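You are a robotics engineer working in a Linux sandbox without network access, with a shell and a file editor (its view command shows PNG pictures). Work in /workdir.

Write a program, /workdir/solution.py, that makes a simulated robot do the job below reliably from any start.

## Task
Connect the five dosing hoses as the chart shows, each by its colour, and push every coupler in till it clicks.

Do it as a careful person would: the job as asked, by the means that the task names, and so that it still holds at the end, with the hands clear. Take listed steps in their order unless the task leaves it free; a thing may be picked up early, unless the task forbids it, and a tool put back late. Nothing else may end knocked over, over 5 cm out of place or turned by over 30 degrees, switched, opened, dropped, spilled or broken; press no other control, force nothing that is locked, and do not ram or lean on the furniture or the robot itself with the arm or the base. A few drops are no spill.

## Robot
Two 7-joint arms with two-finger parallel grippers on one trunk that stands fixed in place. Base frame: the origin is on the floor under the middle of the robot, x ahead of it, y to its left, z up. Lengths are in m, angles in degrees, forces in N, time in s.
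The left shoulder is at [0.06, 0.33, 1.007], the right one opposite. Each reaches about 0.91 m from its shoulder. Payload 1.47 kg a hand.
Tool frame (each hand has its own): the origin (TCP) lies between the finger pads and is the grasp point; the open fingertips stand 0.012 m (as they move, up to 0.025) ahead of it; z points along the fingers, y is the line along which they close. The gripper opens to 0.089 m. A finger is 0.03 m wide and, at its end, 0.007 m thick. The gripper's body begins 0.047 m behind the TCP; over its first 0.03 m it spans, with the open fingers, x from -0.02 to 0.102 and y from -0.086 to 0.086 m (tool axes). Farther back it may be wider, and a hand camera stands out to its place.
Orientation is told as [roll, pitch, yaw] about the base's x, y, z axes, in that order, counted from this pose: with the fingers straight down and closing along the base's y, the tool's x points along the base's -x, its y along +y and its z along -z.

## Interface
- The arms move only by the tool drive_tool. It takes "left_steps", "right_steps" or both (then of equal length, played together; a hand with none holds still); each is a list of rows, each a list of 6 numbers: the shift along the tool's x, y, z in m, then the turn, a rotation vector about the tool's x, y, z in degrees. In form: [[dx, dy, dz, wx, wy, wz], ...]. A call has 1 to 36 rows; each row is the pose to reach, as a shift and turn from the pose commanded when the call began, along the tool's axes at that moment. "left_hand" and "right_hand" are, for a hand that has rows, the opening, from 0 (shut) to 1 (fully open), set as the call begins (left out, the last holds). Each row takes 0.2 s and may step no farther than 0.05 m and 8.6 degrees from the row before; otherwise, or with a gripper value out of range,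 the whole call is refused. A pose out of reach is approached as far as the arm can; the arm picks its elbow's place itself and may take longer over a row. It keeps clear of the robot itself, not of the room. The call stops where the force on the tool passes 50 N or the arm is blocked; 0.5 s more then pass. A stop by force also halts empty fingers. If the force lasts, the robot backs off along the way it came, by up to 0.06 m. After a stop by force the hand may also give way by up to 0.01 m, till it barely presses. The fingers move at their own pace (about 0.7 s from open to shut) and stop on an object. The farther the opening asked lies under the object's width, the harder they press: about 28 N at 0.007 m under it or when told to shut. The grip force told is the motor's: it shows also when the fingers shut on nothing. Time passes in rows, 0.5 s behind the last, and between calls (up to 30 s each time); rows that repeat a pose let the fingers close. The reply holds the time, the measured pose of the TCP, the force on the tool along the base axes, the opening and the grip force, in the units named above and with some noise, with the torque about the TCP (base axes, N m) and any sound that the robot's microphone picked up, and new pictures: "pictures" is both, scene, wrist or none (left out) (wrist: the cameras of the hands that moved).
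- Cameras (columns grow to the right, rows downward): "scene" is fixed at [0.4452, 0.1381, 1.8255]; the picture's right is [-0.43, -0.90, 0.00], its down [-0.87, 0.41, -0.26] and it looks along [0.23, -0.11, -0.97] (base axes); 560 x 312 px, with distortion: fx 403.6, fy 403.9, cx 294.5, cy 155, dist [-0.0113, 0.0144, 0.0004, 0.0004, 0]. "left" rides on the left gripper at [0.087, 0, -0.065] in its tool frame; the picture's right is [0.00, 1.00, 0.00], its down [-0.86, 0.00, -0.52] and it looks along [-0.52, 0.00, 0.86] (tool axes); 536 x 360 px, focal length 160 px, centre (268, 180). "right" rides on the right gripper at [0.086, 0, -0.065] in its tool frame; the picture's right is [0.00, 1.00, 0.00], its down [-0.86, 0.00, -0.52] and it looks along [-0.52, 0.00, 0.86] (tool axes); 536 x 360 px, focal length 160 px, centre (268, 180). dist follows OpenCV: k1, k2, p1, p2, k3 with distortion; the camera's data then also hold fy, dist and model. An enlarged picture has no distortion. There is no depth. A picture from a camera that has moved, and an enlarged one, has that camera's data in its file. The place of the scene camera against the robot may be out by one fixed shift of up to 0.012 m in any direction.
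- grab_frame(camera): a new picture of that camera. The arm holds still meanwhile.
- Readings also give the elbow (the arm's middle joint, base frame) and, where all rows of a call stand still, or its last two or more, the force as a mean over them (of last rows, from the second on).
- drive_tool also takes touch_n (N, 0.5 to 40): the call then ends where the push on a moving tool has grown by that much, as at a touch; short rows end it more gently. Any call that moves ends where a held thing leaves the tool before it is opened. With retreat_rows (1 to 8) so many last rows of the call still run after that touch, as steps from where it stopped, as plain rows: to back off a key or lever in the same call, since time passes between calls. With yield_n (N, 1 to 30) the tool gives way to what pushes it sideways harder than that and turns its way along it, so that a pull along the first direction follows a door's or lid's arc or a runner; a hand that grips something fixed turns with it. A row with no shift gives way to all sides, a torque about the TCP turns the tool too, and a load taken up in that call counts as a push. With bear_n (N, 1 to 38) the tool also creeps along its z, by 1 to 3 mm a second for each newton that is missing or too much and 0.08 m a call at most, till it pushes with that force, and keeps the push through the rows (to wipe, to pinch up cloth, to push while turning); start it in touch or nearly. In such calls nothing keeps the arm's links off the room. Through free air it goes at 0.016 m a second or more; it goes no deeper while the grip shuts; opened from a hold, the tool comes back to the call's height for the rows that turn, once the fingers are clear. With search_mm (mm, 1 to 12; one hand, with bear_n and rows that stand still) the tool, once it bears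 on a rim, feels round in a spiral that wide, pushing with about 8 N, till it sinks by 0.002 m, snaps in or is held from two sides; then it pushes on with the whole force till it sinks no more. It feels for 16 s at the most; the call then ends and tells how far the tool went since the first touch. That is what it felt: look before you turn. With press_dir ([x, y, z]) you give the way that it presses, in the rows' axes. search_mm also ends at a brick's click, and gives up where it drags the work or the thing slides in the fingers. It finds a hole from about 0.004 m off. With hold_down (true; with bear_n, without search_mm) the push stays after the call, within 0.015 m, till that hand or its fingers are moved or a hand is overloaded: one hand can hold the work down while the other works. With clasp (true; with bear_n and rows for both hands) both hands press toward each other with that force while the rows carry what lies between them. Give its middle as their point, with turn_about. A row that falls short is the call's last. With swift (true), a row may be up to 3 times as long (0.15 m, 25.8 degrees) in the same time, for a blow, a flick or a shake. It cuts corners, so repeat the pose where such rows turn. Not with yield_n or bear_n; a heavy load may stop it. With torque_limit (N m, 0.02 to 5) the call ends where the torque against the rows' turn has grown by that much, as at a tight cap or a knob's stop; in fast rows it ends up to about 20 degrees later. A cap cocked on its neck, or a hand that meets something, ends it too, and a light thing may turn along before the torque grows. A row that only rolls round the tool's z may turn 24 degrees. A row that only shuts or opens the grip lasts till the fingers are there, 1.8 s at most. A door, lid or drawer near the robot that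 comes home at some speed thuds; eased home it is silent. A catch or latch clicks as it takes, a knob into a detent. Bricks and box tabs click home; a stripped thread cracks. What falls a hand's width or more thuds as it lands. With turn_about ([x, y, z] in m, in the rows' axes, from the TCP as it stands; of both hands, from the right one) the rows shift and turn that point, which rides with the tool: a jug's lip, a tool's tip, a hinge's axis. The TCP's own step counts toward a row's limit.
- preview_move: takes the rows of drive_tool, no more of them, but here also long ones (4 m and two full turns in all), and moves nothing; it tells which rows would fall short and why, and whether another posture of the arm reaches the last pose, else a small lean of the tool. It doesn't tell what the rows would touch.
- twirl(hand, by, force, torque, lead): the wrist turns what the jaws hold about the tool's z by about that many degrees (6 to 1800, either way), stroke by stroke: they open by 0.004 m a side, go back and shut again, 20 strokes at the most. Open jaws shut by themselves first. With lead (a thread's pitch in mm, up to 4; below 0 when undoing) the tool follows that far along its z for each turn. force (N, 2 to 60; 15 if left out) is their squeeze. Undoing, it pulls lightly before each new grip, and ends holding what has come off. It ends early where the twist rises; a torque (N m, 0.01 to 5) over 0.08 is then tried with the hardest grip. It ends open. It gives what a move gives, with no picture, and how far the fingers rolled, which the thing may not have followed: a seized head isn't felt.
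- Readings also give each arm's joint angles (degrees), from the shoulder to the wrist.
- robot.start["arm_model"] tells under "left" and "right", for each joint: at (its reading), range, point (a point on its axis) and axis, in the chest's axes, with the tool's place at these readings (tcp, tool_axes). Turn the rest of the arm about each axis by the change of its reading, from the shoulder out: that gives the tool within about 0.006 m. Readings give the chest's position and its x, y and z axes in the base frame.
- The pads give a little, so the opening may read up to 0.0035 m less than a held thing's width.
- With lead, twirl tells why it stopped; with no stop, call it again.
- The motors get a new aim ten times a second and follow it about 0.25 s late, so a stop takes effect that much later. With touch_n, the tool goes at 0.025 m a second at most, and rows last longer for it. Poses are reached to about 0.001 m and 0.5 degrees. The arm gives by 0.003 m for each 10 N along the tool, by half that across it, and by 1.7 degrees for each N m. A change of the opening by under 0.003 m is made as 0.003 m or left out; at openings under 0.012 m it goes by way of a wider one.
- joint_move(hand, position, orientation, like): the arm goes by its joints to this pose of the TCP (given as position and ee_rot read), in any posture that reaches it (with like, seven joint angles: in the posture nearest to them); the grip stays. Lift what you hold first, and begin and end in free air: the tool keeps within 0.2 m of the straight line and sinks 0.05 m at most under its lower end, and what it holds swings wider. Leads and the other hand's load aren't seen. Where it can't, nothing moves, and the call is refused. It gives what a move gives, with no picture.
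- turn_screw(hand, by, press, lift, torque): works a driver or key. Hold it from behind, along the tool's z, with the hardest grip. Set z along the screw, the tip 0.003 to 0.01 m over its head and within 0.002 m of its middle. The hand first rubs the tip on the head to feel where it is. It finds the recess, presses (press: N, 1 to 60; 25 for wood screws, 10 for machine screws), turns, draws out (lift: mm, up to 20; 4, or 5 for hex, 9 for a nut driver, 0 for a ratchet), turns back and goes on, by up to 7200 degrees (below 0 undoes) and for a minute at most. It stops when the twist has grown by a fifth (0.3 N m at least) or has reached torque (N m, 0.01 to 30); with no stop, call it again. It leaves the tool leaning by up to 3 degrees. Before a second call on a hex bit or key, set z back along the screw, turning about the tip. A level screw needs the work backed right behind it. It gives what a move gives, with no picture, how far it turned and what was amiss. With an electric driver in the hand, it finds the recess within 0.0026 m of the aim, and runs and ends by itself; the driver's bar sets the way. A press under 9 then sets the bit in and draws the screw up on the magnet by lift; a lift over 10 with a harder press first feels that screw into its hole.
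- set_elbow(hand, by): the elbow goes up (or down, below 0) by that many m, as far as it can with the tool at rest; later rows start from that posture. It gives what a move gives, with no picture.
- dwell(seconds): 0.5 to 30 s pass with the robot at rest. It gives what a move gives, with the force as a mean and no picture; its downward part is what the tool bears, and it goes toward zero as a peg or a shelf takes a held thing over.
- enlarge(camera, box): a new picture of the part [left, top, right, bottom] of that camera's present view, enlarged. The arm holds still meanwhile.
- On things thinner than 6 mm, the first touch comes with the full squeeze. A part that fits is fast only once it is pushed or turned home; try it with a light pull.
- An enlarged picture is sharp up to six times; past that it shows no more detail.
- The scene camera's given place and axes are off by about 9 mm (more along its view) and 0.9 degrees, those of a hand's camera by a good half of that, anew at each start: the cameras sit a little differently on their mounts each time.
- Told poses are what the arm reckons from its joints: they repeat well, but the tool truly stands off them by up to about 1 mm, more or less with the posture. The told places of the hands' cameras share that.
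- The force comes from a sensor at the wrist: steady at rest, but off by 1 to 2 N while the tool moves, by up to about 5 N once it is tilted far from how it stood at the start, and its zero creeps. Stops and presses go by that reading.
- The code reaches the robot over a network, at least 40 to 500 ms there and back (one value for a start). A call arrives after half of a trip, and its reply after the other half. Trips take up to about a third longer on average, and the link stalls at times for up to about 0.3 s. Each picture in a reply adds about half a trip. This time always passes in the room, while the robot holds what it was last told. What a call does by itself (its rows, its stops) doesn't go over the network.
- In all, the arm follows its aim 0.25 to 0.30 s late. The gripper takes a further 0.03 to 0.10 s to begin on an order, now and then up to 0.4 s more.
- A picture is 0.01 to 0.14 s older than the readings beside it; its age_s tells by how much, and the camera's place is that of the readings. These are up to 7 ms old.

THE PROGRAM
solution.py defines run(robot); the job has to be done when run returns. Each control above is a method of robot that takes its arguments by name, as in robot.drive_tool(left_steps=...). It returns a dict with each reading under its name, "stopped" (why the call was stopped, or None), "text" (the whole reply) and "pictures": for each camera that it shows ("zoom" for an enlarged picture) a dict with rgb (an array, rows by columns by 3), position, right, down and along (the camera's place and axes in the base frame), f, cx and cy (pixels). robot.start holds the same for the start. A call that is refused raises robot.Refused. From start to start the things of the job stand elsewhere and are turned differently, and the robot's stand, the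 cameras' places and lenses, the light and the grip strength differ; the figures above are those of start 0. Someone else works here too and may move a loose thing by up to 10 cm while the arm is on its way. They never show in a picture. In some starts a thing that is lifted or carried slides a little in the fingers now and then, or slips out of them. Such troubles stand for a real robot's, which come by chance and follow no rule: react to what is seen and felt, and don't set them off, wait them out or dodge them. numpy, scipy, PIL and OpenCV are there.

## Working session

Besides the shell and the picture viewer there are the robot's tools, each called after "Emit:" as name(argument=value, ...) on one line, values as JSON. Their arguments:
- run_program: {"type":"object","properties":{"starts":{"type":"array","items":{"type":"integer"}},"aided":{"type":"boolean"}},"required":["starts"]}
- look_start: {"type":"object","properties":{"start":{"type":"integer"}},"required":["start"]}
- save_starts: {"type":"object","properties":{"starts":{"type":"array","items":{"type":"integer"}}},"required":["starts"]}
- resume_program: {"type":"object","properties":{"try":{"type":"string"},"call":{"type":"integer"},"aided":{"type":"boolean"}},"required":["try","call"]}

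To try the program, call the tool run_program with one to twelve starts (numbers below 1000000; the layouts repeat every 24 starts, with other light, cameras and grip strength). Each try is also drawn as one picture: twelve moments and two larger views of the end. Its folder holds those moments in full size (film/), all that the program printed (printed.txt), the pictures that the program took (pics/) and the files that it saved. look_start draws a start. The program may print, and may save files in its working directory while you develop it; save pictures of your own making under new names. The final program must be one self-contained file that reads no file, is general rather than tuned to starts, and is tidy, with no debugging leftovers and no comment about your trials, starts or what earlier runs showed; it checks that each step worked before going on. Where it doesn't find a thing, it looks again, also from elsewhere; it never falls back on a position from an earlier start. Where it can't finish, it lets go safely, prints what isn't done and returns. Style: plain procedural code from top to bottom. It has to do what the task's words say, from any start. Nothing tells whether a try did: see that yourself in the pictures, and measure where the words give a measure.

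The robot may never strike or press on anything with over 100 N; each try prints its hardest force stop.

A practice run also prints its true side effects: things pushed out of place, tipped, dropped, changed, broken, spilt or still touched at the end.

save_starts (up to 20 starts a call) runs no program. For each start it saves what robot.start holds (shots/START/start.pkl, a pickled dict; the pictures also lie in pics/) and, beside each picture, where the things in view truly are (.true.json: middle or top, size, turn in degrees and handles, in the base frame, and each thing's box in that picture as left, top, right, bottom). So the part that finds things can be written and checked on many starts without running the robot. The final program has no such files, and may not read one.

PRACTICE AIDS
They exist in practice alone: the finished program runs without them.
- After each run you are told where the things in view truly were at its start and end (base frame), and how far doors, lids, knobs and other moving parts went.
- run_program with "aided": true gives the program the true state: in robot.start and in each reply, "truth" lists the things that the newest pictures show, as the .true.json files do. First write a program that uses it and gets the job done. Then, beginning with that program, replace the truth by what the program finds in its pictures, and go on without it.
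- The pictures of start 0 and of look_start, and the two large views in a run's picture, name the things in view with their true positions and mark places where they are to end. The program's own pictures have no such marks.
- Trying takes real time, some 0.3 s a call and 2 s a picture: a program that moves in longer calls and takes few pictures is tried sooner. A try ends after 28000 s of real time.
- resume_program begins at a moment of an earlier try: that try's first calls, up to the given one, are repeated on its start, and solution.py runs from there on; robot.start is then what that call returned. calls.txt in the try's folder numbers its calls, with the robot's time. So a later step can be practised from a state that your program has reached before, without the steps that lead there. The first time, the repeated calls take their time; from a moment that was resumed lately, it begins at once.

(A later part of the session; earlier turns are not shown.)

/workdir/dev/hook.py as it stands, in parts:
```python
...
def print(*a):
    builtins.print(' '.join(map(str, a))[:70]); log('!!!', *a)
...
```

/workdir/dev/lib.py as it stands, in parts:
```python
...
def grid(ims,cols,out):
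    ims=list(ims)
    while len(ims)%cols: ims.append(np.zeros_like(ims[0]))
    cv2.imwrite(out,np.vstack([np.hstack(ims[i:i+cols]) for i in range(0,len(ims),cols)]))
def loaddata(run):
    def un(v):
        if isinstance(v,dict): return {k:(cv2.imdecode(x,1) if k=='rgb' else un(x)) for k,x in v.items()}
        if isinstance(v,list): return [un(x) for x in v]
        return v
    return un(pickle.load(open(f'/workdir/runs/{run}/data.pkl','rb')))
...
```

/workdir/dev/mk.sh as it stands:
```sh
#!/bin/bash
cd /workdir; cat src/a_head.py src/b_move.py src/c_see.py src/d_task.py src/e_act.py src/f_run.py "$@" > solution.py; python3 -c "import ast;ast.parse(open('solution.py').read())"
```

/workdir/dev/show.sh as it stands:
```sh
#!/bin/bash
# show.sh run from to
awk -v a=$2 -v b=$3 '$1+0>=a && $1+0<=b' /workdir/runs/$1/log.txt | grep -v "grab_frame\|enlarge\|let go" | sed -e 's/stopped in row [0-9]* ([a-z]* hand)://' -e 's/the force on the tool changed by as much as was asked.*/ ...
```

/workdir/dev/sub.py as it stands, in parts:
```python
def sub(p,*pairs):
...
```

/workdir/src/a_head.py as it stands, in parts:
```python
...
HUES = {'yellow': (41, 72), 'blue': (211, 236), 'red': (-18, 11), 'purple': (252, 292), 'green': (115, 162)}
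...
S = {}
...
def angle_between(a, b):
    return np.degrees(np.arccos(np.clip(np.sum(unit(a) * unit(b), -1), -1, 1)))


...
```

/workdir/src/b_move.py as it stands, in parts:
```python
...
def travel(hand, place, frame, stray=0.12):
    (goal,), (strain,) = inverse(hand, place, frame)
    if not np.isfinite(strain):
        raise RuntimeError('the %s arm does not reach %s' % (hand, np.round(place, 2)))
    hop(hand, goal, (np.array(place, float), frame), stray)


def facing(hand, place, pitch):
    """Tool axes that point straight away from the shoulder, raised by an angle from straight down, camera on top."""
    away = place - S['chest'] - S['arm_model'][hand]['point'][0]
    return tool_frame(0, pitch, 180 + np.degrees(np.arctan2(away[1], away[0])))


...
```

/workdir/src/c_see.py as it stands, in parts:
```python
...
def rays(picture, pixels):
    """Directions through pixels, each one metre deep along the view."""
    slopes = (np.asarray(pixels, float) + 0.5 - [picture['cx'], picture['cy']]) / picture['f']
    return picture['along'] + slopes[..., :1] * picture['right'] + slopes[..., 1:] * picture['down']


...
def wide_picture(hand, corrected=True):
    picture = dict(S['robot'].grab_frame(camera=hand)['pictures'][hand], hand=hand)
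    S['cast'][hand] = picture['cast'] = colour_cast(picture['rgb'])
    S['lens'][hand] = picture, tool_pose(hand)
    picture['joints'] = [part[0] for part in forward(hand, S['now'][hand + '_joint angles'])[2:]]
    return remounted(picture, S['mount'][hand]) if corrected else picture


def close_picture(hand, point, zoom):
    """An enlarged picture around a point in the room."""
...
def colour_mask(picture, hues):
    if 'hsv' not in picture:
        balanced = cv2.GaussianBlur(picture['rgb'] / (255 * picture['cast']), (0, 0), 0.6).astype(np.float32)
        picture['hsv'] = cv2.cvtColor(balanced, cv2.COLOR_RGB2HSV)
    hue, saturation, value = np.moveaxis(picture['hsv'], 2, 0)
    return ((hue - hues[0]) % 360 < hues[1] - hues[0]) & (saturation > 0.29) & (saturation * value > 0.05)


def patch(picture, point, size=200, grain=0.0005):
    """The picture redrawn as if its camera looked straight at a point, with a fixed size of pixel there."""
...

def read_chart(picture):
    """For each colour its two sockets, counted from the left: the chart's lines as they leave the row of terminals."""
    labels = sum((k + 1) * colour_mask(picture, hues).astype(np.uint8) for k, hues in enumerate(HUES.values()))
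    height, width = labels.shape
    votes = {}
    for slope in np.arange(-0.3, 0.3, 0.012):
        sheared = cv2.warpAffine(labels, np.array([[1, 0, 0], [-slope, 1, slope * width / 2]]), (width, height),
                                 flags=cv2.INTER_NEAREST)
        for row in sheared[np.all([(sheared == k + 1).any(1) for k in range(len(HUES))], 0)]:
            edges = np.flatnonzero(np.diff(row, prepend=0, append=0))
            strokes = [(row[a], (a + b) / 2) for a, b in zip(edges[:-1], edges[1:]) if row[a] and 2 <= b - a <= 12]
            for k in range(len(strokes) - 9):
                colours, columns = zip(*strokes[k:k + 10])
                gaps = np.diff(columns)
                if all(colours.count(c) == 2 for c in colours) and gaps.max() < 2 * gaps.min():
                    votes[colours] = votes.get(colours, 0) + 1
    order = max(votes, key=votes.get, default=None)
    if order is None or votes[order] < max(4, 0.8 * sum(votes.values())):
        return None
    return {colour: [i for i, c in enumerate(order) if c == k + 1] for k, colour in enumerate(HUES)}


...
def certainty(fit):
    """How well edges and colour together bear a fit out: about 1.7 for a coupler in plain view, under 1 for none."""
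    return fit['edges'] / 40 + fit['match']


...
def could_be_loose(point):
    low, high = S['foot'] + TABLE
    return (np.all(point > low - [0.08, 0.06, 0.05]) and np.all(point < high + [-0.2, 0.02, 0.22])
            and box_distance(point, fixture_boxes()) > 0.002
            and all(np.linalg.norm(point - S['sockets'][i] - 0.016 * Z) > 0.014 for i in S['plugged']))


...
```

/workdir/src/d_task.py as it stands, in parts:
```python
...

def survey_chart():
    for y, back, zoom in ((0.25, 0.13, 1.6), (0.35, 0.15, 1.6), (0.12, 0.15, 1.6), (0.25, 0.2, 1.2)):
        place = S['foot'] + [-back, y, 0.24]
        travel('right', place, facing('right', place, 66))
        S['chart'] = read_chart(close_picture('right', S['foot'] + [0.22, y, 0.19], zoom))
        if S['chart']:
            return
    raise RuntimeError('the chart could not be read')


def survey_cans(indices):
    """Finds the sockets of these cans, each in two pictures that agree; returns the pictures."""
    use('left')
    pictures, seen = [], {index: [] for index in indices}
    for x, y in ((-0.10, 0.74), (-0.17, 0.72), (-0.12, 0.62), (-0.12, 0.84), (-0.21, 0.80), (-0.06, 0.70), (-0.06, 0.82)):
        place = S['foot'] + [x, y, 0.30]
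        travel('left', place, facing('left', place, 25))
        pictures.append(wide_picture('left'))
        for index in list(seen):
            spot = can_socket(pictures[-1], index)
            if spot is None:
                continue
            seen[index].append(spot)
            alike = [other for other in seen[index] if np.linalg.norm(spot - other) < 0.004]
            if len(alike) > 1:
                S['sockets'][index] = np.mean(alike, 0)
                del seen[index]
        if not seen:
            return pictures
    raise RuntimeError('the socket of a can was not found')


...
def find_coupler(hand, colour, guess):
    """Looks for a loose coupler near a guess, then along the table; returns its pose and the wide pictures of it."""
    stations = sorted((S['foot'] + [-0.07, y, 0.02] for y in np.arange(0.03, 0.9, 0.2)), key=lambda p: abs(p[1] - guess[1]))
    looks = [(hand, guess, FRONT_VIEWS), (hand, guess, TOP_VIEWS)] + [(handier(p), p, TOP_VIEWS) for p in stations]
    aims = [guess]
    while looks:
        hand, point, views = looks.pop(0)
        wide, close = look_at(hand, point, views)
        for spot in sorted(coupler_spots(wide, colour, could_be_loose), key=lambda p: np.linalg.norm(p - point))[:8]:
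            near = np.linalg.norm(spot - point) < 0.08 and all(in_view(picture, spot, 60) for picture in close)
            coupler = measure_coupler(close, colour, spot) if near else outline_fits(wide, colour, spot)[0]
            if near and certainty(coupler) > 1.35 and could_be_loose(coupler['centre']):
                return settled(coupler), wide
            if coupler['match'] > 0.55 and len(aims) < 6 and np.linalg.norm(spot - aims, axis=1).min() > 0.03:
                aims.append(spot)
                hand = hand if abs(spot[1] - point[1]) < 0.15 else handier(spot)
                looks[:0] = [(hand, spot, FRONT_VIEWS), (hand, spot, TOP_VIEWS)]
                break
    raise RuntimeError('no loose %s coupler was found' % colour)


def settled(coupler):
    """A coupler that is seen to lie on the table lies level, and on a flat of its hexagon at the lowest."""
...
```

View /workdir/runs/017_start17/film.png

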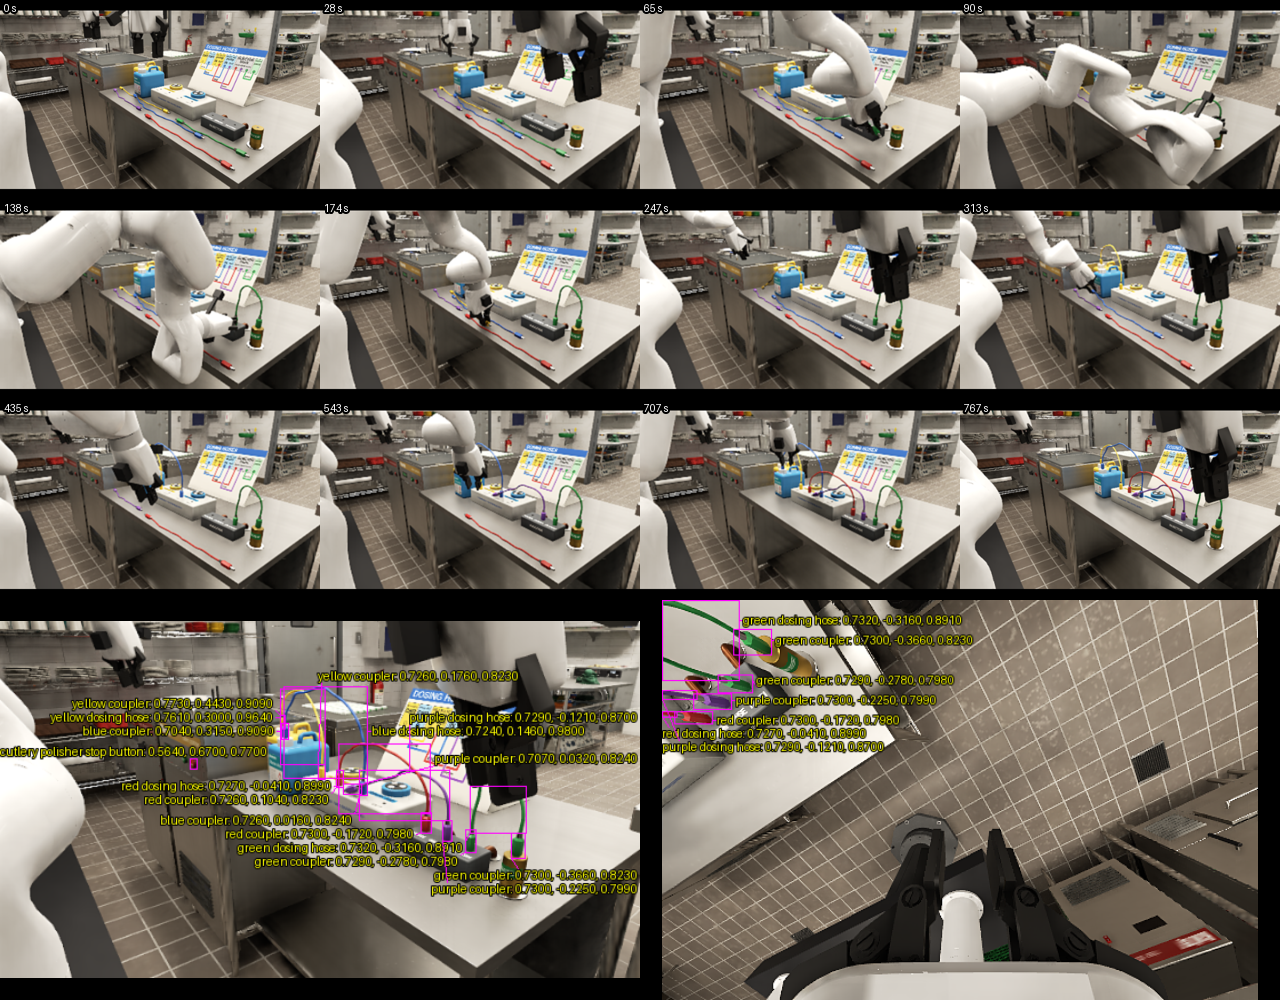

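```bash
cd /workdir && dev/show.sh 017_start8 165 346 | grep -v "joint\|leans"
```

```text
 171.7 spots yellow 1 [[0.634, 0.328, 0.752]]
 171.7 measure yellow [0.6355 0.3314 0.7466] [-0.05 1. 0.03] edges 28 match 0.88 err [ 0.5 0.4 -1.4] tilt 92/90
 171.7 grip left cost 4.92 depth -0.002 lean 10 z [ 0.37 0.19 -0.91]
 171.7 grip right cost inf depth -0.002 lean 10 z [ 0.37 0.19 -0.91]
 171.7 grip left cost 3.43 depth 0.000 lean 0 z [ 0.38 0.02 -0.92]
 171.7 grip right cost inf depth -0.002 lean 0 z [ 0.5 0.02 -0.87]
 171.7 #116 drive l {'left_hand': 0.26} [0.5251, 0.3981, 1.0097] [ -8 -16 -1 134 0 40 0] F [-1.2, -0.4, 0.1] gap 0.0227 
 183.3 refit moved [-0.9 -1.2 -0. ] turned 0.8 edges 41 match 0.87 err [-0.3 -0.8 0.5] tilt 90/90
 183.3 #122 drive l [0.6167, 0.3204, 0.7927] [ 3 23 -2 129 -5 6 -81] F [-1.3, -0.3, 0.3] gap 0.0227 
 184.9 #123 drive l {'touch_n': 3} [0.6261, 0.3212, 0.7697] [ 3 28 -2 126 -6 4 -81] F [-1.3, -0.4, 0.1] gap 0.0227 
 187.3 #124 drive l {'left_hand': 0.0} [0.626, 0.3213, 0.7698] [ 3 28 -2 126 -6 4 -81] F [-1.3, -0.1, 0.4] gap 0.0164 
 188.6 #125 drive l {'touch_n': 20} [0.6265, 0.3211, 0.7995] [ 2 23 -2 127 -6 8 -81] F [-1.2, -0.1, -0.2] gap 0.0164 
 190.9 held [-0.0086 0.0002 0.0238] lean 0.4 moved [-0.1 0.2 0.7] short 0.0066 edges 31 match 0.67 err [-0.1 -0.9 -0.6] tilt 90/90
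 190.9 putting down NoneType: None
 190.9 #127 drive l [0.6264, 0.3211, 0.8097] [ 2 22 -2 127 -5 10 -81] F [-1.1, -0.1, -0.1] gap 0.0164 
 194.4 #129 drive l {'touch_n': 3} [0.5886, 0.3411, 0.7859] [ 1 20 -2 135 -2 3 -87] F [-1.4, -0.1, 0.8] gap 0.0164 TOUCH
 196.6 #130 drive l {'left_hand': 0.34} [0.5878, 0.3403, 0.7859] [ 1 20 -2 135 -2 2 -87] F [-1.1, 0.0, 0.1] gap 0.0304 
 197.9 #131 drive l [0.5727, 0.3401, 0.8277] [ 1 11 -2 138 -2 8 -86] F [-1.0, 0.0, 0.2] gap 0.0304 
 199.3 put down at [0.5966 0.3501 0.7487]
 199.3 === END yellow [8, 9] [[0.597, 0.35, 0.749], [0.649, -0.134, 0.75]]
 207.4 spots yellow 1 [[0.598, 0.35, 0.766]]
 207.4 measure yellow [0.5974 0.3503 0.7649] [-0.07 0.99 0.12] edges 34 match 0.89 err [-0.6 -0.7 -0.1] tilt 97/96
 207.4 grip left cost 2.16 depth 0.007 lean 10 z [ 0.84 0.29 -0.47]
 207.4 grip right cost 3.13 depth 0.009 lean 16 z [ 0.56 0.4 -0.72]
 207.4 #142 drive l {'left_hand': 0.26} [0.4864, 0.42, 1.0086] [-12 -23 0 140 0 41 0] F [-1.2, -0.1, 0.1] gap 0.0231 
 215.6 refit moved [-0.4 -0.6 0.2] turned 1.0 edges 38 match 0.70 err [-1. -1.3 0.1] tilt 96/96
 215.6 #146 drive l [0.5635, 0.3296, 0.7829] [ 21 44 -4 144 33 -66 -96] F [-2.4, 0.5, 0.0] gap 0.0231 
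 217.1 #147 drive l {'touch_n': 3} [0.5776, 0.334, 0.7752] [ 20 46 -5 141 32 -66 -96] F [-2.4, 0.5, 0.1] gap 0.0231 TOUCH
 219.4 #148 drive l {'left_hand': 0.0} [0.5777, 0.334, 0.7753] [ 20 46 -5 141 32 -66 -96] F [-2.3, 0.7, 0.1] gap 0.0 
 220.7 #149 drive l {'left_hand': 0.34} [0.5777, 0.334, 0.7753] [ 20 46 -5 141 32 -66 -96] F [-2.3, 0.6, 0.1] gap 0.0301 
 221.9 #150 drive l [0.544, 0.3222, 0.7993] [ 23 40 -4 148 36 -68 -96] F [-2.4, 0.5, 0.3] gap 0.0301 
 223.4 !!! yellow hose: the fingers missed the yellow coupler
 223.4 === END yellow [8, 9] [[0.597, 0.35, 0.765], [0.649, -0.134, 0.75]]
 234.1 spots yellow 1 [[0.624, 0.35, 0.755]]
 234.1 measure yellow [0.6268 0.3522 0.7476] [0.09 1. 0.02] edges 30 match 0.88 err [-0.2 0.2 -0.4] tilt 91/90
 234.1 grip left cost 5.04 depth 0.000 lean 10 z [ 0.27 0.15 -0.95]
 234.1 grip right cost inf depth -0.002 lean 10 z [ 0.39 0.14 -0.91]
 234.1 grip left cost 4.23 depth 0.003 lean 0 z [ 0.26 -0.02 -0.97]
 234.1 grip right cost inf depth -0.002 lean 10 z [ 0.39 0.14 -0.91]
 234.1 #162 drive l {'left_hand': 0.26} [0.4866, 0.4199, 1.0048] [-12 -23 0 141 0 40 0] F [-1.3, -0.1, 0.0] gap 0.0227 
 244.4 refit moved [-0.4 -0.7 -0.2] turned 0.4 edges 41 match 0.89 err [-0.6 -0.5 0.4] tilt 90/90
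 244.4 #166 drive l [0.6139, 0.3439, 0.7914] [ -5 24 3 123 2 19 -99] F [-0.7, 0.1, 0.1] gap 0.0227 
 245.9 #167 drive l {'touch_n': 3} [0.6157, 0.3438, 0.7847] [ -5 25 3 123 2 18 -99] F [-0.7, -0.2, 0.1] gap 0.0227 TOUCH
 247.5 #168 drive l [0.6074, 0.3445, 0.8181] [ -6 19 4 125 2 22 -99] F [-0.8, -0.3, 0.0] gap 0.0227 
 248.6 !!! yellow hose: the fingers met something beside the yellow coupler
 248.6 === END yellow [8, 9] [[0.627, 0.352, 0.749], [0.649, -0.134, 0.75]]
 258.0 spots yellow 1 [[0.625, 0.351, 0.753]]
 258.0 measure yellow [0.6276 0.3526 0.747 ] [0.08 1. 0.02] edges 27 match 0.87 err [ 0.6 0.6 -1. ] tilt 91/90
 258.0 grip left cost 4.89 depth 0.000 lean 10 z [ 0.27 0.15 -0.95]
 258.0 grip right cost inf depth -0.002 lean 10 z [ 0.39 0.14 -0.91]
 258.0 grip left cost 4.72 depth 0.003 lean 0 z [ 0.26 -0.02 -0.97]
 258.0 grip right cost inf depth -0.002 lean 10 z [ 0.39 0.14 -0.91]
 264.3 !!! yellow hose: no clear way for the left arm
 264.3 === END yellow [8, 9] [[0.628, 0.353, 0.749], [0.649, -0.134, 0.75]]
 272.5 spots yellow 1 [[0.625, 0.35, 0.754]]
 272.5 measure yellow [0.6277 0.3528 0.7469] [0.08 1. 0.01] edges 25 match 0.86 err [ 0.7 0.8 -1.1] tilt 91/90
 272.5 grip left cost 5.01 depth 0.000 lean 10 z [ 0.27 0.15 -0.95]
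 272.5 grip right cost inf depth -0.002 lean 10 z [ 0.39 0.14 -0.91]
 272.5 grip left cost 4.84 depth 0.003 lean 0 z [ 0.26 -0.02 -0.97]
 272.5 grip right cost inf depth -0.002 lean 10 z [ 0.39 0.14 -0.91]
 278.9 !!! yellow hose: no clear way for the left arm
 278.9 === END yellow [8, 9] [[0.628, 0.353, 0.749], [0.649, -0.134, 0.75]]
 288.5 spots yellow 1 [[0.626, 0.351, 0.754]]
 288.5 measure yellow [0.6274 0.3525 0.7478] [0.08 1. 0.01] edges 28 match 0.87 err [ 0.4 0.5 -0.2] tilt 91/90
 288.5 grip left cost 5.04 depth 0.000 lean 10 z [ 0.27 0.15 -0.95]
 288.5 grip right cost inf depth -0.002 lean 10 z [ 0.39 0.14 -0.91]
 288.5 grip left cost 4.91 depth 0.003 lean 0 z [ 0.26 -0.02 -0.97]
 288.5 grip right cost inf depth -0.002 lean 10 z [ 0.39 0.14 -0.91]
 297.4 refit moved [-0.4 -1. -0. ] turned 0.7 edges 43 match 0.88 err [-0. -0.6 0.5] tilt 90/90
 297.4 #207 drive l [0.6143, 0.3442, 0.7906] [ -4 24 2 123 2 18 -99] F [-1.1, -0.1, -0.3] gap 0.0227 
 298.9 #208 drive l {'touch_n': 3} [0.6165, 0.3436, 0.7847] [ -4 25 2 123 2 18 -99] F [-1.1, -0.1, 0.5] gap 0.0227 TOUCH
 300.4 #209 drive l [0.6072, 0.3451, 0.8175] [ -4 19 3 125 2 21 -99] F [-1.2, -0.2, -0.1] gap 0.0227 
 301.5 !!! yellow hose: the fingers met something beside the yellow coupler
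 301.5 === END yellow [8, 9] [[0.627, 0.352, 0.749], [0.649, -0.134, 0.75]]
 312.3 spots yellow 1 [[0.625, 0.35, 0.754]]
 312.3 measure yellow [0.6279 0.3528 0.7467] [0.08 1. 0.03] edges 25 match 0.86 err [ 0.9 0.8 -1.3] tilt 91/90
 312.3 grip left cost 5.03 depth 0.000 lean 10 z [ 0.27 0.15 -0.95]
 312.3 grip right cost inf depth -0.002 lean 10 z [ 0.39 0.14 -0.91]
 312.3 grip left cost 5.36 depth 0.000 lean 10 z [ 0.27 0.15 -0.95]
 312.3 grip right cost inf depth -0.002 lean 10 z [ 0.39 0.14 -0.91]
 320.9 refit moved [-0.9 -1.5 -0.4] turned 1.1 edges 40 match 0.87 err [ 0. -0.6 0.2] tilt 90/90
 320.9 #224 drive l [0.6139, 0.3351, 0.7933] [ 6 24 -6 123 -22 20 -72] F [-1.5, 0.0, -0.4] gap 0.0227 
 322.4 #225 drive l {'touch_n': 3} [0.6161, 0.3361, 0.7868] [ 6 25 -6 122 -22 19 -72] F [-1.3, -0.1, -0.6] gap 0.0227 TOUCH
 324.0 #226 drive l [0.6072, 0.3319, 0.8199] [ 5 19 -4 124 -21 23 -74] F [-1.7, -0.2, -0.4] gap 0.0227 
 325.9 !!! yellow hose: the fingers met something beside the yellow coupler
 325.9 === END blue [8, 9] [[0.599, 0.13, 0.75], [0.621, -0.388, 0.752]]
 335.0 spots blue 1 [[0.599, 0.13, 0.75]]
 335.0 measure blue [0.5994 0.1331 0.7477] [-0.05 1. 0.01] edges 29 match 0.91 err [ 0.4 0.1 -0.3] tilt 91/90
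 335.0 grip left cost 2.21 depth 0.005 lean 10 z [-0.01 0.17 -0.98]
 335.0 grip right cost 2.40 depth 0.005 lean 10 z [-0.01 0.17 -0.98]
 339.9 refit moved [-0.1 -1. -0.5] turned 0.2 edges 36 match 0.89 err [ 0.3 -0.9 0. ] tilt 90/90
 339.9 #241 drive l [0.6, 0.1158, 0.7895] [ 25 37 -1 95 -10 53 -56] F [-0.8, 0.0, -0.4] gap 0.0227 
 341.4 #242 drive l {'touch_n': 3} [0.6009, 0.1188, 0.7732] [ 25 38 -1 95 -10 52 -56] F [-1.4, 0.0, 0.8] gap 0.0231 TOUCH
 343.7 #243 drive l [0.5989, 0.1123, 0.8175] [ 25 34 0 94 -10 57 -56] F [-0.8, 0.0, -0.4] gap 0.0227 
 345.0 !!! blue hose: the fingers met something beside the blue coupler
 345.0 === END blue [8, 9] [[0.599, 0.133, 0.749], [0.621, -0.388, 0.752]]
```

```bash
cd /workdir && grep "=== END\|!!!\|put down\|measure yellow\|spots yellow" runs/017_start15/log.txt | cut -c1-180
```

```text
  47.1 === END green [] [[0.644, -0.252, 0.749], [0.676, -0.54, 0.752]]
  85.2   put down at [ 0.6343 -0.5454  0.7482]
  85.2 === END green [] [[0.644, -0.252, 0.749], [0.634, -0.545, 0.748]]
 133.4 === END green [9] [[0.67, -0.33, 0.76], [0.634, -0.545, 0.748]]
 200.9 === END yellow [8, 9] [[0.642, 0.34, 0.751], [0.645, -0.123, 0.749]]
 217.3   spots yellow 1 [[0.642, 0.339, 0.751]]
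 217.3   measure yellow [0.6421 0.3409 0.7481] [-0.02  1.    0.02] edges 31 match 0.90 err [ 0.1 -0.1  0.1] tilt 91/90
 247.7   put down at [0.5743 0.3207 0.7482]
 247.7 === END yellow [8, 9] [[0.574, 0.321, 0.748], [0.645, -0.123, 0.749]]
 257.7   spots yellow 1 [[0.573, 0.319, 0.754]]
 257.7   measure yellow [0.574  0.3216 0.7489] [-0.04  1.   -0.02] edges 31 match 0.91 err [-0.   0.6  0.9] tilt 89/88
 270.8 !!! yellow hose: the fingers met something beside the yellow coupler
 270.8 === END yellow [8, 9] [[0.574, 0.322, 0.749], [0.645, -0.123, 0.749]]
 278.7   spots yellow 2 [[0.647, -0.12, 0.763], [0.573, 0.32, 0.755]]
 278.7   measure yellow [0.5741 0.3218 0.748 ] [-0.05  1.   -0.02] edges 30 match 0.92 err [ 0.1 -0.2 -0. ] tilt 89/87
 304.5   put down at [0.5843 0.3027 0.7494]
 304.5 === END yellow [8, 9] [[0.584, 0.303, 0.749], [0.645, -0.123, 0.749]]
 313.0   spots yellow 2 [[0.584, 0.3, 0.754], [0.605, 0.114, 0.747]]
 313.0   measure yellow [0.5847 0.3014 0.7491] [-0.11  0.99 -0.03] edges 30 match 0.91 err [0.7 0.4 0.1] tilt 89/87
 355.4 === END yellow [0, 8, 9] [[0.585, 0.301, 0.749], [0.662, -0.027, 0.76]]
 363.8   spots yellow 3 [[0.812, 0.182, 0.707], [0.724, 0.056, 0.714], [0.678, 0.011, 0.773]]
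 363.8   measure yellow [0.6802 0.0105 0.7631] [-0.08 -0.63 -0.77] edges 28 match 0.84 err [ 0.2 -0.5  0.1] tilt 39/37
 363.8 !!! yellow hose: the fingers have no room at the yellow coupler
 363.8 === END yellow [0, 8, 9] [[0.585, 0.301, 0.749], [0.68, 0.01, 0.763]]
 373.5   spots yellow 4 [[0.748, -0.021, 0.815], [0.7, 0.029, 0.737], [0.678, 0.01, 0.771], [0.702, 0.292, 0.738]]
 373.5   measure yellow [0.6799 0.0101 0.763 ] [-0.09 -0.63 -0.77] edges 29 match 0.83 err [-0.1 -0.9 -0. ] tilt 40/37
 373.5 !!! yellow hose: the fingers have no room at the yellow coupler
 373.5 === END yellow [0, 8, 9] [[0.585, 0.301, 0.749], [0.68, 0.01, 0.763]]
 382.1   spots yellow 3 [[0.743, -0.02, 0.82], [0.71, 0.036, 0.725], [0.678, 0.011, 0.773]]
 382.1   measure yellow [0.6807 0.0109 0.7627] [-0.07 -0.61 -0.79] edges 27 match 0.85 err [ 0.7 -0.1 -0.3] tilt 38/37
 409.4   put down at [ 0.5743 -0.0291  0.7631]
 409.4 === END blue [0, 8, 9] [[0.617, 0.157, 0.75], [0.608, -0.36, 0.752]]
 455.6   put down at [0.5843 0.1813 0.7484]
 455.6 === END blue [0, 8, 9] [[0.584, 0.181, 0.748], [0.608, -0.36, 0.752]]
 506.7 === END blue [0, 1, 8, 9] [[0.58, 0.179, 0.752], [0.637, -0.216, 0.76]]
 553.2 === END red [0, 1, 4, 8, 9] [[0.588, -0.108, 0.75], [0.589, -0.53, 0.749]]
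 598.6 === END red [0, 1, 3, 4, 8, 9] [[0.587, -0.104, 0.748], [0.644, -0.335, 0.76]]
 642.7 === END purple [0, 1, 3, 4, 6, 8, 9] [[0.6, 0.357, 0.749], [0.564, 0.015, 0.752]]
 690.0 === END purple [0, 1, 3, 4, 6, 7, 8, 9] [[0.688, -0.141, 0.76], [0.561, 0.015, 0.748]]
 760.0 === END yellow [0, 1, 3, 4, 5, 6, 7, 8, 9] [[0.585, 0.301, 0.749], [0.574, -0.029, 0.763]]
 764.9   spots yellow 1 [[0.668, 0.075, 0.777]]
 769.1   spots yellow 0 []
 774.4   spots yellow 2 [[0.743, -0.016, 0.853], [0.668, 0.075, 0.768]]
 774.4   measure yellow [0.6689 0.0761 0.7673] [ 0.05  0.11 -0.99] edges 26 match 0.70 err [-0.1  0.1  0.3] tilt 7/8
 780.8   spots yellow 2 [[0.746, -0.013, 0.817], [0.723, 0.143, 0.696]]
 786.0   spots yellow 1 [[0.671, 0.076, 0.77]]
 790.8   spots yellow 2 [[0.746, 0.025, 0.875], [0.748, 0.012, 0.853]]
 798.9   spots yellow 1 [[0.668, 0.078, 0.767]]
 808.4   spots yellow 0 []
 816.4   spots yellow 1 [[0.74, -0.542, 0.773]]
 824.6   spots yellow 0 []
 833.0   spots yellow 0 []
 833.0 !!! yellow hose: no loose yellow coupler was found
 833.0 === END yellow [0, 1, 3, 4, 5, 6, 7, 8, 9] [[0.585, 0.301, 0.749], [0.574, -0.029, 0.763]]
 843.0   spots yellow 1 [[0.665, 0.073, 0.777]]
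 847.6   spots yellow 2 [[0.747, -0.0, 0.82], [0.669, 0.077, 0.766]]
 847.6   measure yellow [0.6689 0.0761 0.7666] [ 0.07  0.12 -0.99] edges 31 match 0.74 err [-0.1  0.1 -0.4] tilt 8/8
 931.4 !!! All five hoses are connected.
```

```bash
cd /workdir && cat dev/fake.py; grep -c "no room" runs/01[5-7]*/log.txt; cat > dev/t44.py <<'E'
exec(open('dev/lib.py').read())
D=loaddata('017_start8')
ims=[]
for d in D:
    if d['kind']=='look' and 225<d['clock']<240:
        print(d['clock'],[(t['name'],t['centre']) for t in d['truth'] if 'coupler' in t['name'] or 'can' in t['name']],d['state']['sockets'][:2])
        ims+=[p['rgb'][:,:,::-1] for p in d['wide']+d['close']]
grid(ims[-4:],2,'v/c4.png')
E
python3 dev/t44.py; dev/show.sh 017_start8 255 266
```

```text
# a kinematic stand-in for the robot, to check motion planning offline
class Fake:
    class Refused(Exception): pass
    def __init__(s, st=0):
        s.start=pickle.load(open(f'/workdir/shots/{st}/start.pkl','rb')); s.verbose=True
    def reply(s,h,q):
        p,R=forward(h,q)[:2]
        r={h+'_position':p[0].tolist(),h+'_ee_rot':Rot.from_matrix(R[0]@TOOL_DOWN).as_euler('xyz',degrees=True).tolist(),h+'_joint angles':list(q),'stopped':None,'text':''}
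        return r
    def joint_move(s,hand,position,orientation,like):
        if s.verbose: print('   jm',hand,np.round(position,3),np.round(like).astype(int),'room %.3f'%arm_clearance(hand,np.linspace(S['now'][hand+'_joint angles'],like,15),S['now'][hand+'_finger_gap']).min())
        s.hops=getattr(s,'hops',0)+1
        return s.reply(hand,like)
    def drive_tool(s,**kw):
        h='left' if 'left_steps' in kw else 'right'; row=np.array(kw[h+'_steps'][-1]); p,R=tool_pose(h)
        q,st=inverse(h,p+R@row[:3],R@Rot.from_rotvec(row[3:],degrees=True).as_matrix())
        if s.verbose: print('   dr',h,np.round(p+R@row[:3],3),np.round(q[0]).astype(int),st)
        r=s.reply(h,q[0])
        if h+'_hand' in kw: r[h+'_finger_gap']=max(0.0185,kw[h+'_hand']*0.089)
        return r
def setup(st=0,dy=0.0):
    begin(Fake(st)); S['foot']=np.array([0.73,-0.415+dy,0.74]); S['sockets'][2:]=S['foot']+FIXED_SOCKETS
    S['sockets'][:2]=[[0.758,0.404+dy,0.896],[0.72,0.258+dy,0.896]]
    S['chart']={'yellow': [0, 2], 'blue': [1, 4], 'red': [3, 6], 'purple': [5, 7], 'green': [8, 9]}
runs/015_start0/log.txt:0
runs/015_start11/log.txt:0
runs/015_start12/log.txt:0
runs/015_start21/log.txt:0
runs/015_start5/log.txt:0
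runs/015_start8/log.txt:0
runs/016_start0/log.txt:0
runs/016_start11/log.txt:0
runs/016_start12/log.txt:0
runs/016_start21/log.txt:0
runs/016_start5/log.txt:0
runs/016_start8/log.txt:0
runs/017_start1/log.txt:0
runs/017_start13/log.txt:0
runs/017_start15/log.txt:2
runs/017_start16/log.txt:0
runs/017_start17/log.txt:13
runs/017_start19/log.txt:0
runs/017_start20/log.txt:0
runs/017_start22/log.txt:0
runs/017_start23/log.txt:0
runs/017_start3/log.txt:0
runs/017_start4/log.txt:0
runs/017_start8/log.txt:0
234.1 [('blue coupler', [0.599, 0.133, 0.748]), ('blue coupler', [0.62, -0.392, 0.748]), ('green coupler', [0.73, -0.428, 0.798]), ('green coupler', [0.73, -0.515, 0.823]), ('red coupler', [0.566, -0.094, 0.748]), ('red coupler', [0.582, -0.519, 0.748]), ('yellow coupler', [0.627, 0.352, 0.748]), ('yellow coupler', [0.65, -0.111, 0.748]), ('purple coupler', [0.606, 0.332, 0.748]), ('purple coupler', [0.577, -0.013, 0.748])] [[0.7134 0.2929 0.8965]
 [0.7126 0.1631 0.8965]]
 256.6 #177 joint l [0.5167, 0.4229, 1.0085] [-11 -17 -1 135 0 40 0] dq 0 F [-1.1, 0.0, -0.1] gap 0.0227 
 258.0 spots yellow 1 [[0.625, 0.351, 0.753]]
 258.0 measure yellow [0.6276 0.3526 0.747 ] [0.08 1. 0.02] edges 27 match 0.87 err [ 0.6 0.6 -1. ] tilt 91/90
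 258.0 leans left {10: 0.01, 16: 0.21, 22: 0.41, 28: 0.61}
 258.0 leans right {10: 0.59, 16: 0.58, 22: 0.76, 28: 0.94}
 258.0 grip left cost 4.89 depth 0.000 lean 10 z [ 0.27 0.15 -0.95]
 258.0 grip right cost inf depth -0.002 lean 10 z [ 0.39 0.14 -0.91]
 258.0 grip left cost 4.72 depth 0.003 lean 0 z [ 0.26 -0.02 -0.97]
 258.0 grip right cost inf depth -0.002 lean 10 z [ 0.39 0.14 -0.91]
 258.0 #180 joint l [0.5205, 0.384, 0.997] [ -7 -19 0 142 2 30 -50] dq 0 F [-1.3, -0.3, 0.2] gap 0.0227 
 264.3 !!! yellow hose: no clear way for the left arm
 264.3 === END yellow [8, 9] [[0.628, 0.353, 0.749], [0.649, -0.134, 0.75]]
 264.3 #181 joint l [0.6314, 0.224, 1.0402] [ 6 2 4 111 0 42 0] dq 4 F [-1.2, -0.3, 0.5] gap 0.0227 
```

View /workdir/v/c4.png

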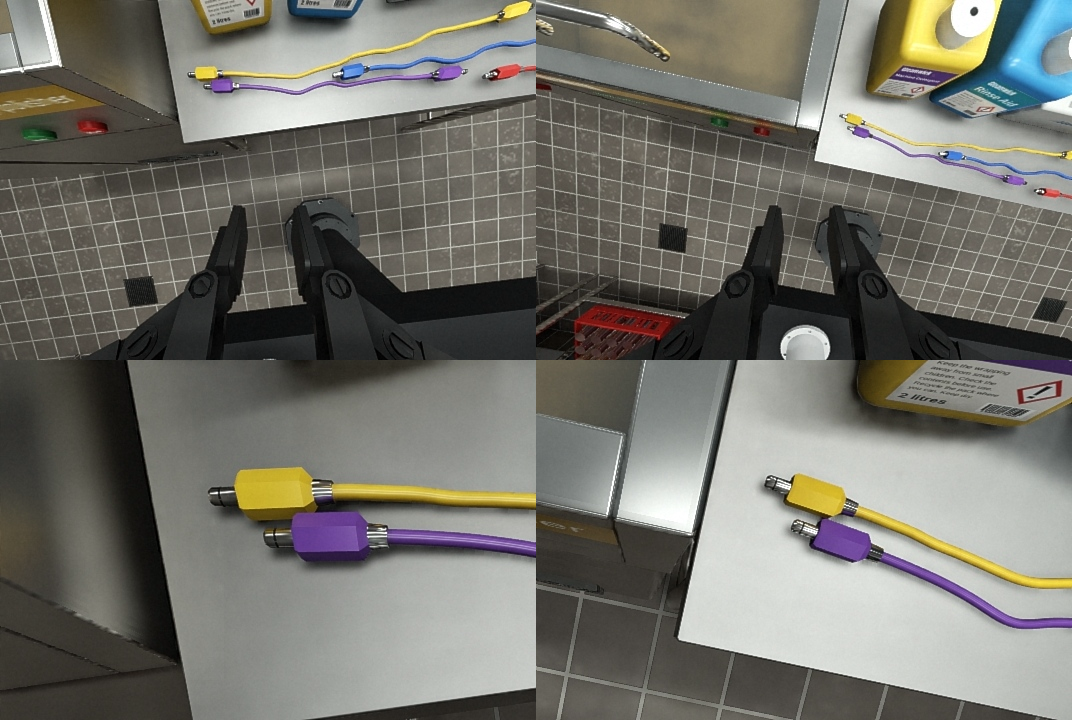

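```bash
cd /workdir && cat > dev/t45.py <<'E'
import re,sys,glob,numpy as np
CH={'yellow': [0, 2], 'blue': [1, 4], 'red': [3, 6], 'purple': [5, 7], 'green': [8, 9]}
out={c:[] for c in CH}
for d in sorted(sum([glob.glob(a+'*') for a in sys.argv[1:]],[])):
    T=open(d+'/log.txt').read(); m=re.search(r'survey \[([^\]]*)\]',T)
    if not m: continue
    foot=np.array(m.group(1).split(),float); done=set()
    for part in T.split('=== END ')[1:]:
        col=part.split()[0]; pl=eval(re.search(r'\[[^\]]*\]',part).group(0))
        f=[i for i in CH[col] if i in pl]
        if len(f)==1 and col not in done:
            done.add(col)
            ms=re.findall(r'measure \w+ \[([^\]]*)\] \[([^\]]*)\] edges (\d+) match (\S+)',part)
            g=re.findall(r'grip \w+ cost (\S+)',part)
            if ms: out[col].append('%-12s first %d at %s axis %s e%s m%s grips %s %s'%(d[5:],f[0],(np.array(ms[-1][0].split(),float)-foot).round(3),np.array(ms[-1][1].split(),float),*ms[-1][2:],g,'PUT' if 'put down' in part else '!!!' if '!!!' in part else ''))
            else: out[col].append(d+' none')
for c in out: print(c); print('\n'.join(out[c]))
E
python3 dev/t45.py runs/017 | sed 's/  */ /g'
```

```text
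yellow
017_start1 first 0 at [-0.062 0.507 0.019] axis [-0.23 -0.71 -0.67] e28 m0.85 grips ['1.85', '2.45'] 
017_start13 first 0 at [-0.056 0.524 0.021] axis [-0.16 -0.72 -0.67] e35 m0.84 grips ['2.66', '3.64', '3.49', '2.86'] PUT
017_start15 first 0 at [-0.049 0.526 0.023] axis [-0.08 -0.63 -0.77] e28 m0.84 grips ['5.57', '5.54', 'inf', 'inf'] !!!
017_start16 first 0 at [-0.072 0.52 0.022] axis [0.38 0.67 0.64] e28 m0.79 grips ['inf', 'inf', '1.41', '1.60'] PUT
017_start17 first 2 at [-0.065 0.858 0.013] axis [ 0.15 0.9 -0.41] e41 m0.81 grips ['0.86'] 
017_start19 first 0 at [-0.058 0.518 0.019] axis [-0.17 -0.73 -0.67] e34 m0.84 grips ['2.64', '3.21'] 
017_start20 first 0 at [-0.061 0.521 0.02 ] axis [-0.23 -0.68 -0.69] e32 m0.84 grips ['1.18', '2.12'] 
017_start22 first 0 at [-0.059 0.514 0.019] axis [-0.21 -0.71 -0.67] e29 m0.84 grips ['2.15', '2.77'] 
017_start23 first 0 at [-0.067 0.516 0.019] axis [-0.28 -0.71 -0.64] e31 m0.85 grips ['0.70', '1.48'] 
017_start3 first 0 at [-0.053 0.511 0.019] axis [-0.1 -0.73 -0.68] e35 m0.83 grips ['4.07', '5.31', '5.18', '5.43'] PUT
017_start8 first 0 at [-0.06 0.505 0.02 ] axis [-0.19 -0.72 -0.67] e28 m0.87 grips ['1.97', '2.44'] !!!
blue
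017_start1 first 4 at [-0.109 0.773 0.008] axis [-0.31 0.95 -0.11] e30 m0.89 grips ['1.56', 'inf'] 
017_start13 first 1 at [-0.087 0.326 0.013] axis [-0.38 -0.85 -0.35] e22 m0.85 grips ['0.51', '0.48'] 
017_start15 first 1 at [-0.083 0.296 0.012] axis [-0.21 -0.92 -0.34] e33 m0.90 grips ['0.82', '0.44'] 
017_start16 first 1 at [-0.118 0.328 0.01 ] axis [-0.39 -0.87 -0.29] e36 m0.89 grips ['0.52', '0.49'] 
017_start17 first 1 at [-0.098 0.313 0.01 ] axis [-0.44 -0.86 -0.28] e34 m0.90 grips ['0.50', '0.56'] 
017_start19 first 1 at [-0.092 0.303 0.011] axis [-0.35 -0.89 -0.28] e29 m0.87 grips ['0.55', '0.54'] 
017_start20 first 1 at [-0.07 0.321 0.012] axis [-0.19 -0.93 -0.31] e36 m0.89 grips ['1.29', '1.22'] 
017_start22 first 4 at [-0.085 0.777 0.009] axis [-0.33 0.94 -0.09] e30 m0.87 grips ['1.91', 'inf'] 
017_start23 first 1 at [-0.06 0.294 0.013] axis [-0.11 -0.93 -0.35] e34 m0.85 grips ['4.13', '3.96', '4.14', '3.89'] PUT
017_start3 first 1 at [-0.094 0.323 0.011] axis [-0.45 -0.83 -0.33] e27 m0.90 grips ['0.47', '0.58'] 
017_start8 first 1 at [-0.086 0.306 0.012] axis [-0.32 -0.9 -0.31] e24 m0.87 grips ['0.73', '0.45'] 
red
017_start1 first 3 at [-0.112 0.175 0.016] axis [-0.39 -0.75 -0.53] e35 m0.86 grips ['1.50', '0.45'] !!!
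017_start13 first 3 at [-0.091 0.167 0.016] axis [-0.32 -0.78 -0.55] e24 m0.86 grips ['1.54', '0.45'] !!!
017_start15 first 3 at [-0.084 0.168 0.016] axis [-0.3 -0.81 -0.51] e37 m0.85 grips ['0.42'] 
017_start16 first 3 at [-0.083 0.164 0.015] axis [-0.31 -0.79 -0.53] e38 m0.86 grips ['1.52', '0.44'] 
017_start17 first 3 at [-0.102 0.17 0.017] axis [-0.38 -0.76 -0.52] e35 m0.86 grips ['1.54', '0.43'] 
017_start19 first 3 at [-0.075 0.162 0.017] axis [-0.28 -0.8 -0.53] e35 m0.84 grips ['1.54', '0.42'] 
017_start20 first 3 at [-0.093 0.169 0.017] axis [-0.37 -0.76 -0.53] e37 m0.87 grips ['2.35', '0.43'] 
017_start22 first 3 at [-0.081 0.165 0.017] axis [-0.3 -0.78 -0.54] e25 m0.84 grips ['1.54', '0.48'] !!!
017_start23 first 3 at [-0.091 0.167 0.018] axis [-0.29 -0.79 -0.54] e33 m0.85 grips ['2.32', '0.36'] 
017_start3 first 3 at [-0.083 0.166 0.016] axis [-0.32 -0.79 -0.53] e37 m0.86 grips ['1.35', '0.43'] 
017_start8 first 3 at [-0.095 0.17 0.016] axis [-0.34 -0.78 -0.52] e28 m0.87 grips ['0.40'] 
purple
017_start1 first 7 at [-0.055 0.362 0.022] axis [-0.12 0.66 -0.74] e29 m0.83 grips ['3.15', '2.10'] 
017_start13 first 7 at [-0.055 0.359 0.02 ] axis [-0.11 0.65 -0.75] e27 m0.80 grips ['3.39', '2.33'] 
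017_start15 first 7 at [-0.056 0.36 0.022] axis [-0.13 0.65 -0.75] e38 m0.84 grips ['3.23', '1.91'] 
017_start16 first 7 at [-0.055 0.362 0.02 ] axis [-0.12 0.67 -0.73] e36 m0.86 grips ['3.98', '2.66', '3.00', '2.94'] PUT
017_start17 first 7 at [-0.024 0.397 0.083] axis [-0.11 0.9 -0.41] e29 m0.84 grips ['inf', 'inf', 'inf', 'inf'] !!!
017_start19 first 7 at [-0.056 0.357 0.022] axis [-0.14 0.64 -0.75] e37 m0.83 grips ['3.12', '2.00'] !!!
017_start20 first 7 at [-0.057 0.363 0.022] axis [-0.15 0.67 -0.73] e39 m0.86 grips ['3.09', '1.92'] !!!
017_start22 first 7 at [-0.055 0.36 0.022] axis [-0.12 0.66 -0.74] e33 m0.85 grips ['3.50', '2.47'] 
017_start23 first 7 at [-0.056 0.362 0.022] axis [-0.13 0.67 -0.73] e38 m0.85 grips ['3.46', '2.24'] !!!
017_start3 first 7 at [-0.058 0.365 0.02 ] axis [-0.15 0.69 -0.71] e39 m0.85 grips ['2.46', '2.19'] !!!
017_start8 first 7 at [-0.079 0.351 0.022] axis [-0.26 0.61 -0.75] e31 m0.83 grips ['1.23', '0.22'] 
green
017_start1 first 9 at [-0.052 0.169 0.024] axis [-0.21 0.48 -0.86] e31 m0.85 grips ['1.01'] 
017_start13 first 9 at [-0.054 0.168 0.024] axis [-0.17 0.45 -0.88] e25 m0.83 grips ['0.85'] 
017_start15 first 9 at [0.008 0.202 0.065] axis [-0.03 0.72 -0.69] e37 m0.87 grips ['0.53'] 
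017_start16 first 9 at [-0.052 0.166 0.024] axis [-0.18 0.48 -0.86] e36 m0.85 grips ['1.00'] 
017_start17 first 9 at [-0.051 0.168 0.025] axis [-0.2 0.46 -0.86] e37 m0.87 grips ['1.09'] 
017_start19 first 9 at [-0.052 0.165 0.025] axis [-0.18 0.46 -0.87] e35 m0.87 grips ['0.98'] 
017_start20 first 9 at [-0.052 0.161 0.026] axis [-0.18 0.4 -0.9 ] e31 m0.86 grips ['0.97'] 
017_start22 first 9 at [-0.051 0.165 0.025] axis [-0.18 0.47 -0.87] e35 m0.86 grips ['1.14'] 
017_start23 first 9 at [-0.052 0.156 0.026] axis [-0.22 0.35 -0.91] e36 m0.88 grips ['1.40'] 
017_start3 first 9 at [-0.057 0.148 0.025] axis [-0.18 0.34 -0.92] e32 m0.83 grips ['1.89', '0.54'] 
017_start8 first 9 at [0.007 0.208 0.059] axis [ 0. 0.77 -0.64] e37 m0.86 grips ['0.79'] 
```

```bash
cd /workdir && cp -r src dev/src_017 && cat dev/sub.py && cat > dev/e6.py <<'E'
exec(open('dev/sub.py').read())
sub('src/c_see.py',
("""def read_chart(picture):""",
'''def chart_headings(picture):
    """For the largest blue patches ahead, one of which heads the chart: the pixel under it and its width."""
    blue = colour_mask(picture, HUES['blue'])[:len(picture['rgb']) // 2].astype(np.uint8)
    patches = cv2.connectedComponentsWithStats(cv2.morphologyEx(blue, cv2.MORPH_CLOSE, np.ones((3, 3))))[2][1:]
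    return [((left + width / 2, top + width / 2), width)
            for left, top, width, _, _ in sorted(patches, key=lambda patch: -patch[4])[:2] if width > 40]


def read_chart(picture):'''),
("np.arange(-0.3, 0.3, 0.012)", "np.arange(-0.4, 0.4, 0.012)"))
sub('src/d_task.py',
(("def survey_chart():", "def survey_cans"),
'''def survey_chart():
    for y, back in ((0.32, 0.13), (0.42, 0.15), (0.2, 0.15), (0.32, 0.2)):
        place = S['foot'] + [-back, y, 0.24]
        travel('right', place, facing('right', place, 72))
        picture = wide_picture('right')
        for pixel, width in chart_headings(picture):
            zoom = max(1, 0.8 * picture['rgb'].shape[1] / width)
            S['chart'] = read_chart(close_picture('right', picture['position'] + rays(picture, pixel), zoom))
            if S['chart']:
                return
    raise RuntimeError('the chart could not be read')


'''),
("    aims = [guess]\n", "    aims, doubtful = [guess], []\n"),
("""            if near and certainty(coupler) > 1.35 and could_be_loose(coupler['centre']):
                return settled(coupler), wide
""", """            if near and certainty(coupler) > 1.2 and could_be_loose(coupler['centre']):
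                twice = any(np.linalg.norm(coupler['centre'] - other['centre']) < 0.002
                            and angle_between(coupler['axis'], other['axis']) < 8 for other, _ in doubtful)
                if twice or certainty(coupler) > 1.35:
                    return settled(coupler), wide
                doubtful.append((coupler, wide))
"""),
("""    raise RuntimeError('no loose %s coupler was found' % colour)
""", """    if not doubtful:
        raise RuntimeError('no loose %s coupler was found' % colour)
    coupler, wide = max(doubtful, key=lambda find: certainty(find[0]))
    return settled(coupler), wide
"""))
E
sed -n 1,30p dev/sub.py
```

```text
def sub(p,*pairs):
    s=open(p).read()
    for a,b in pairs:
        if isinstance(a,tuple):
            i=s.index(a[0]); j=s.index(a[1],i) if a[1] else len(s); s=s[:i]+b+s[j:]
        else:
            assert s.count(a)==1,(p,a,s.count(a))
            s=s.replace(a,b)
    open(p,'w').write(s)
def sub(p,*pairs):
    s=open(p).read()
    for a,b in pairs:
        if isinstance(a,tuple):
            i=s.index(a[0]); j=s.index(a[1],i) if a[1] else len(s); s=s[:i]+b+s[j:]
        else:
            assert s.count(a)==1,(p,a,s.count(a))
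            s=s.replace(a,b)
    open(p,'w').write(s)
```

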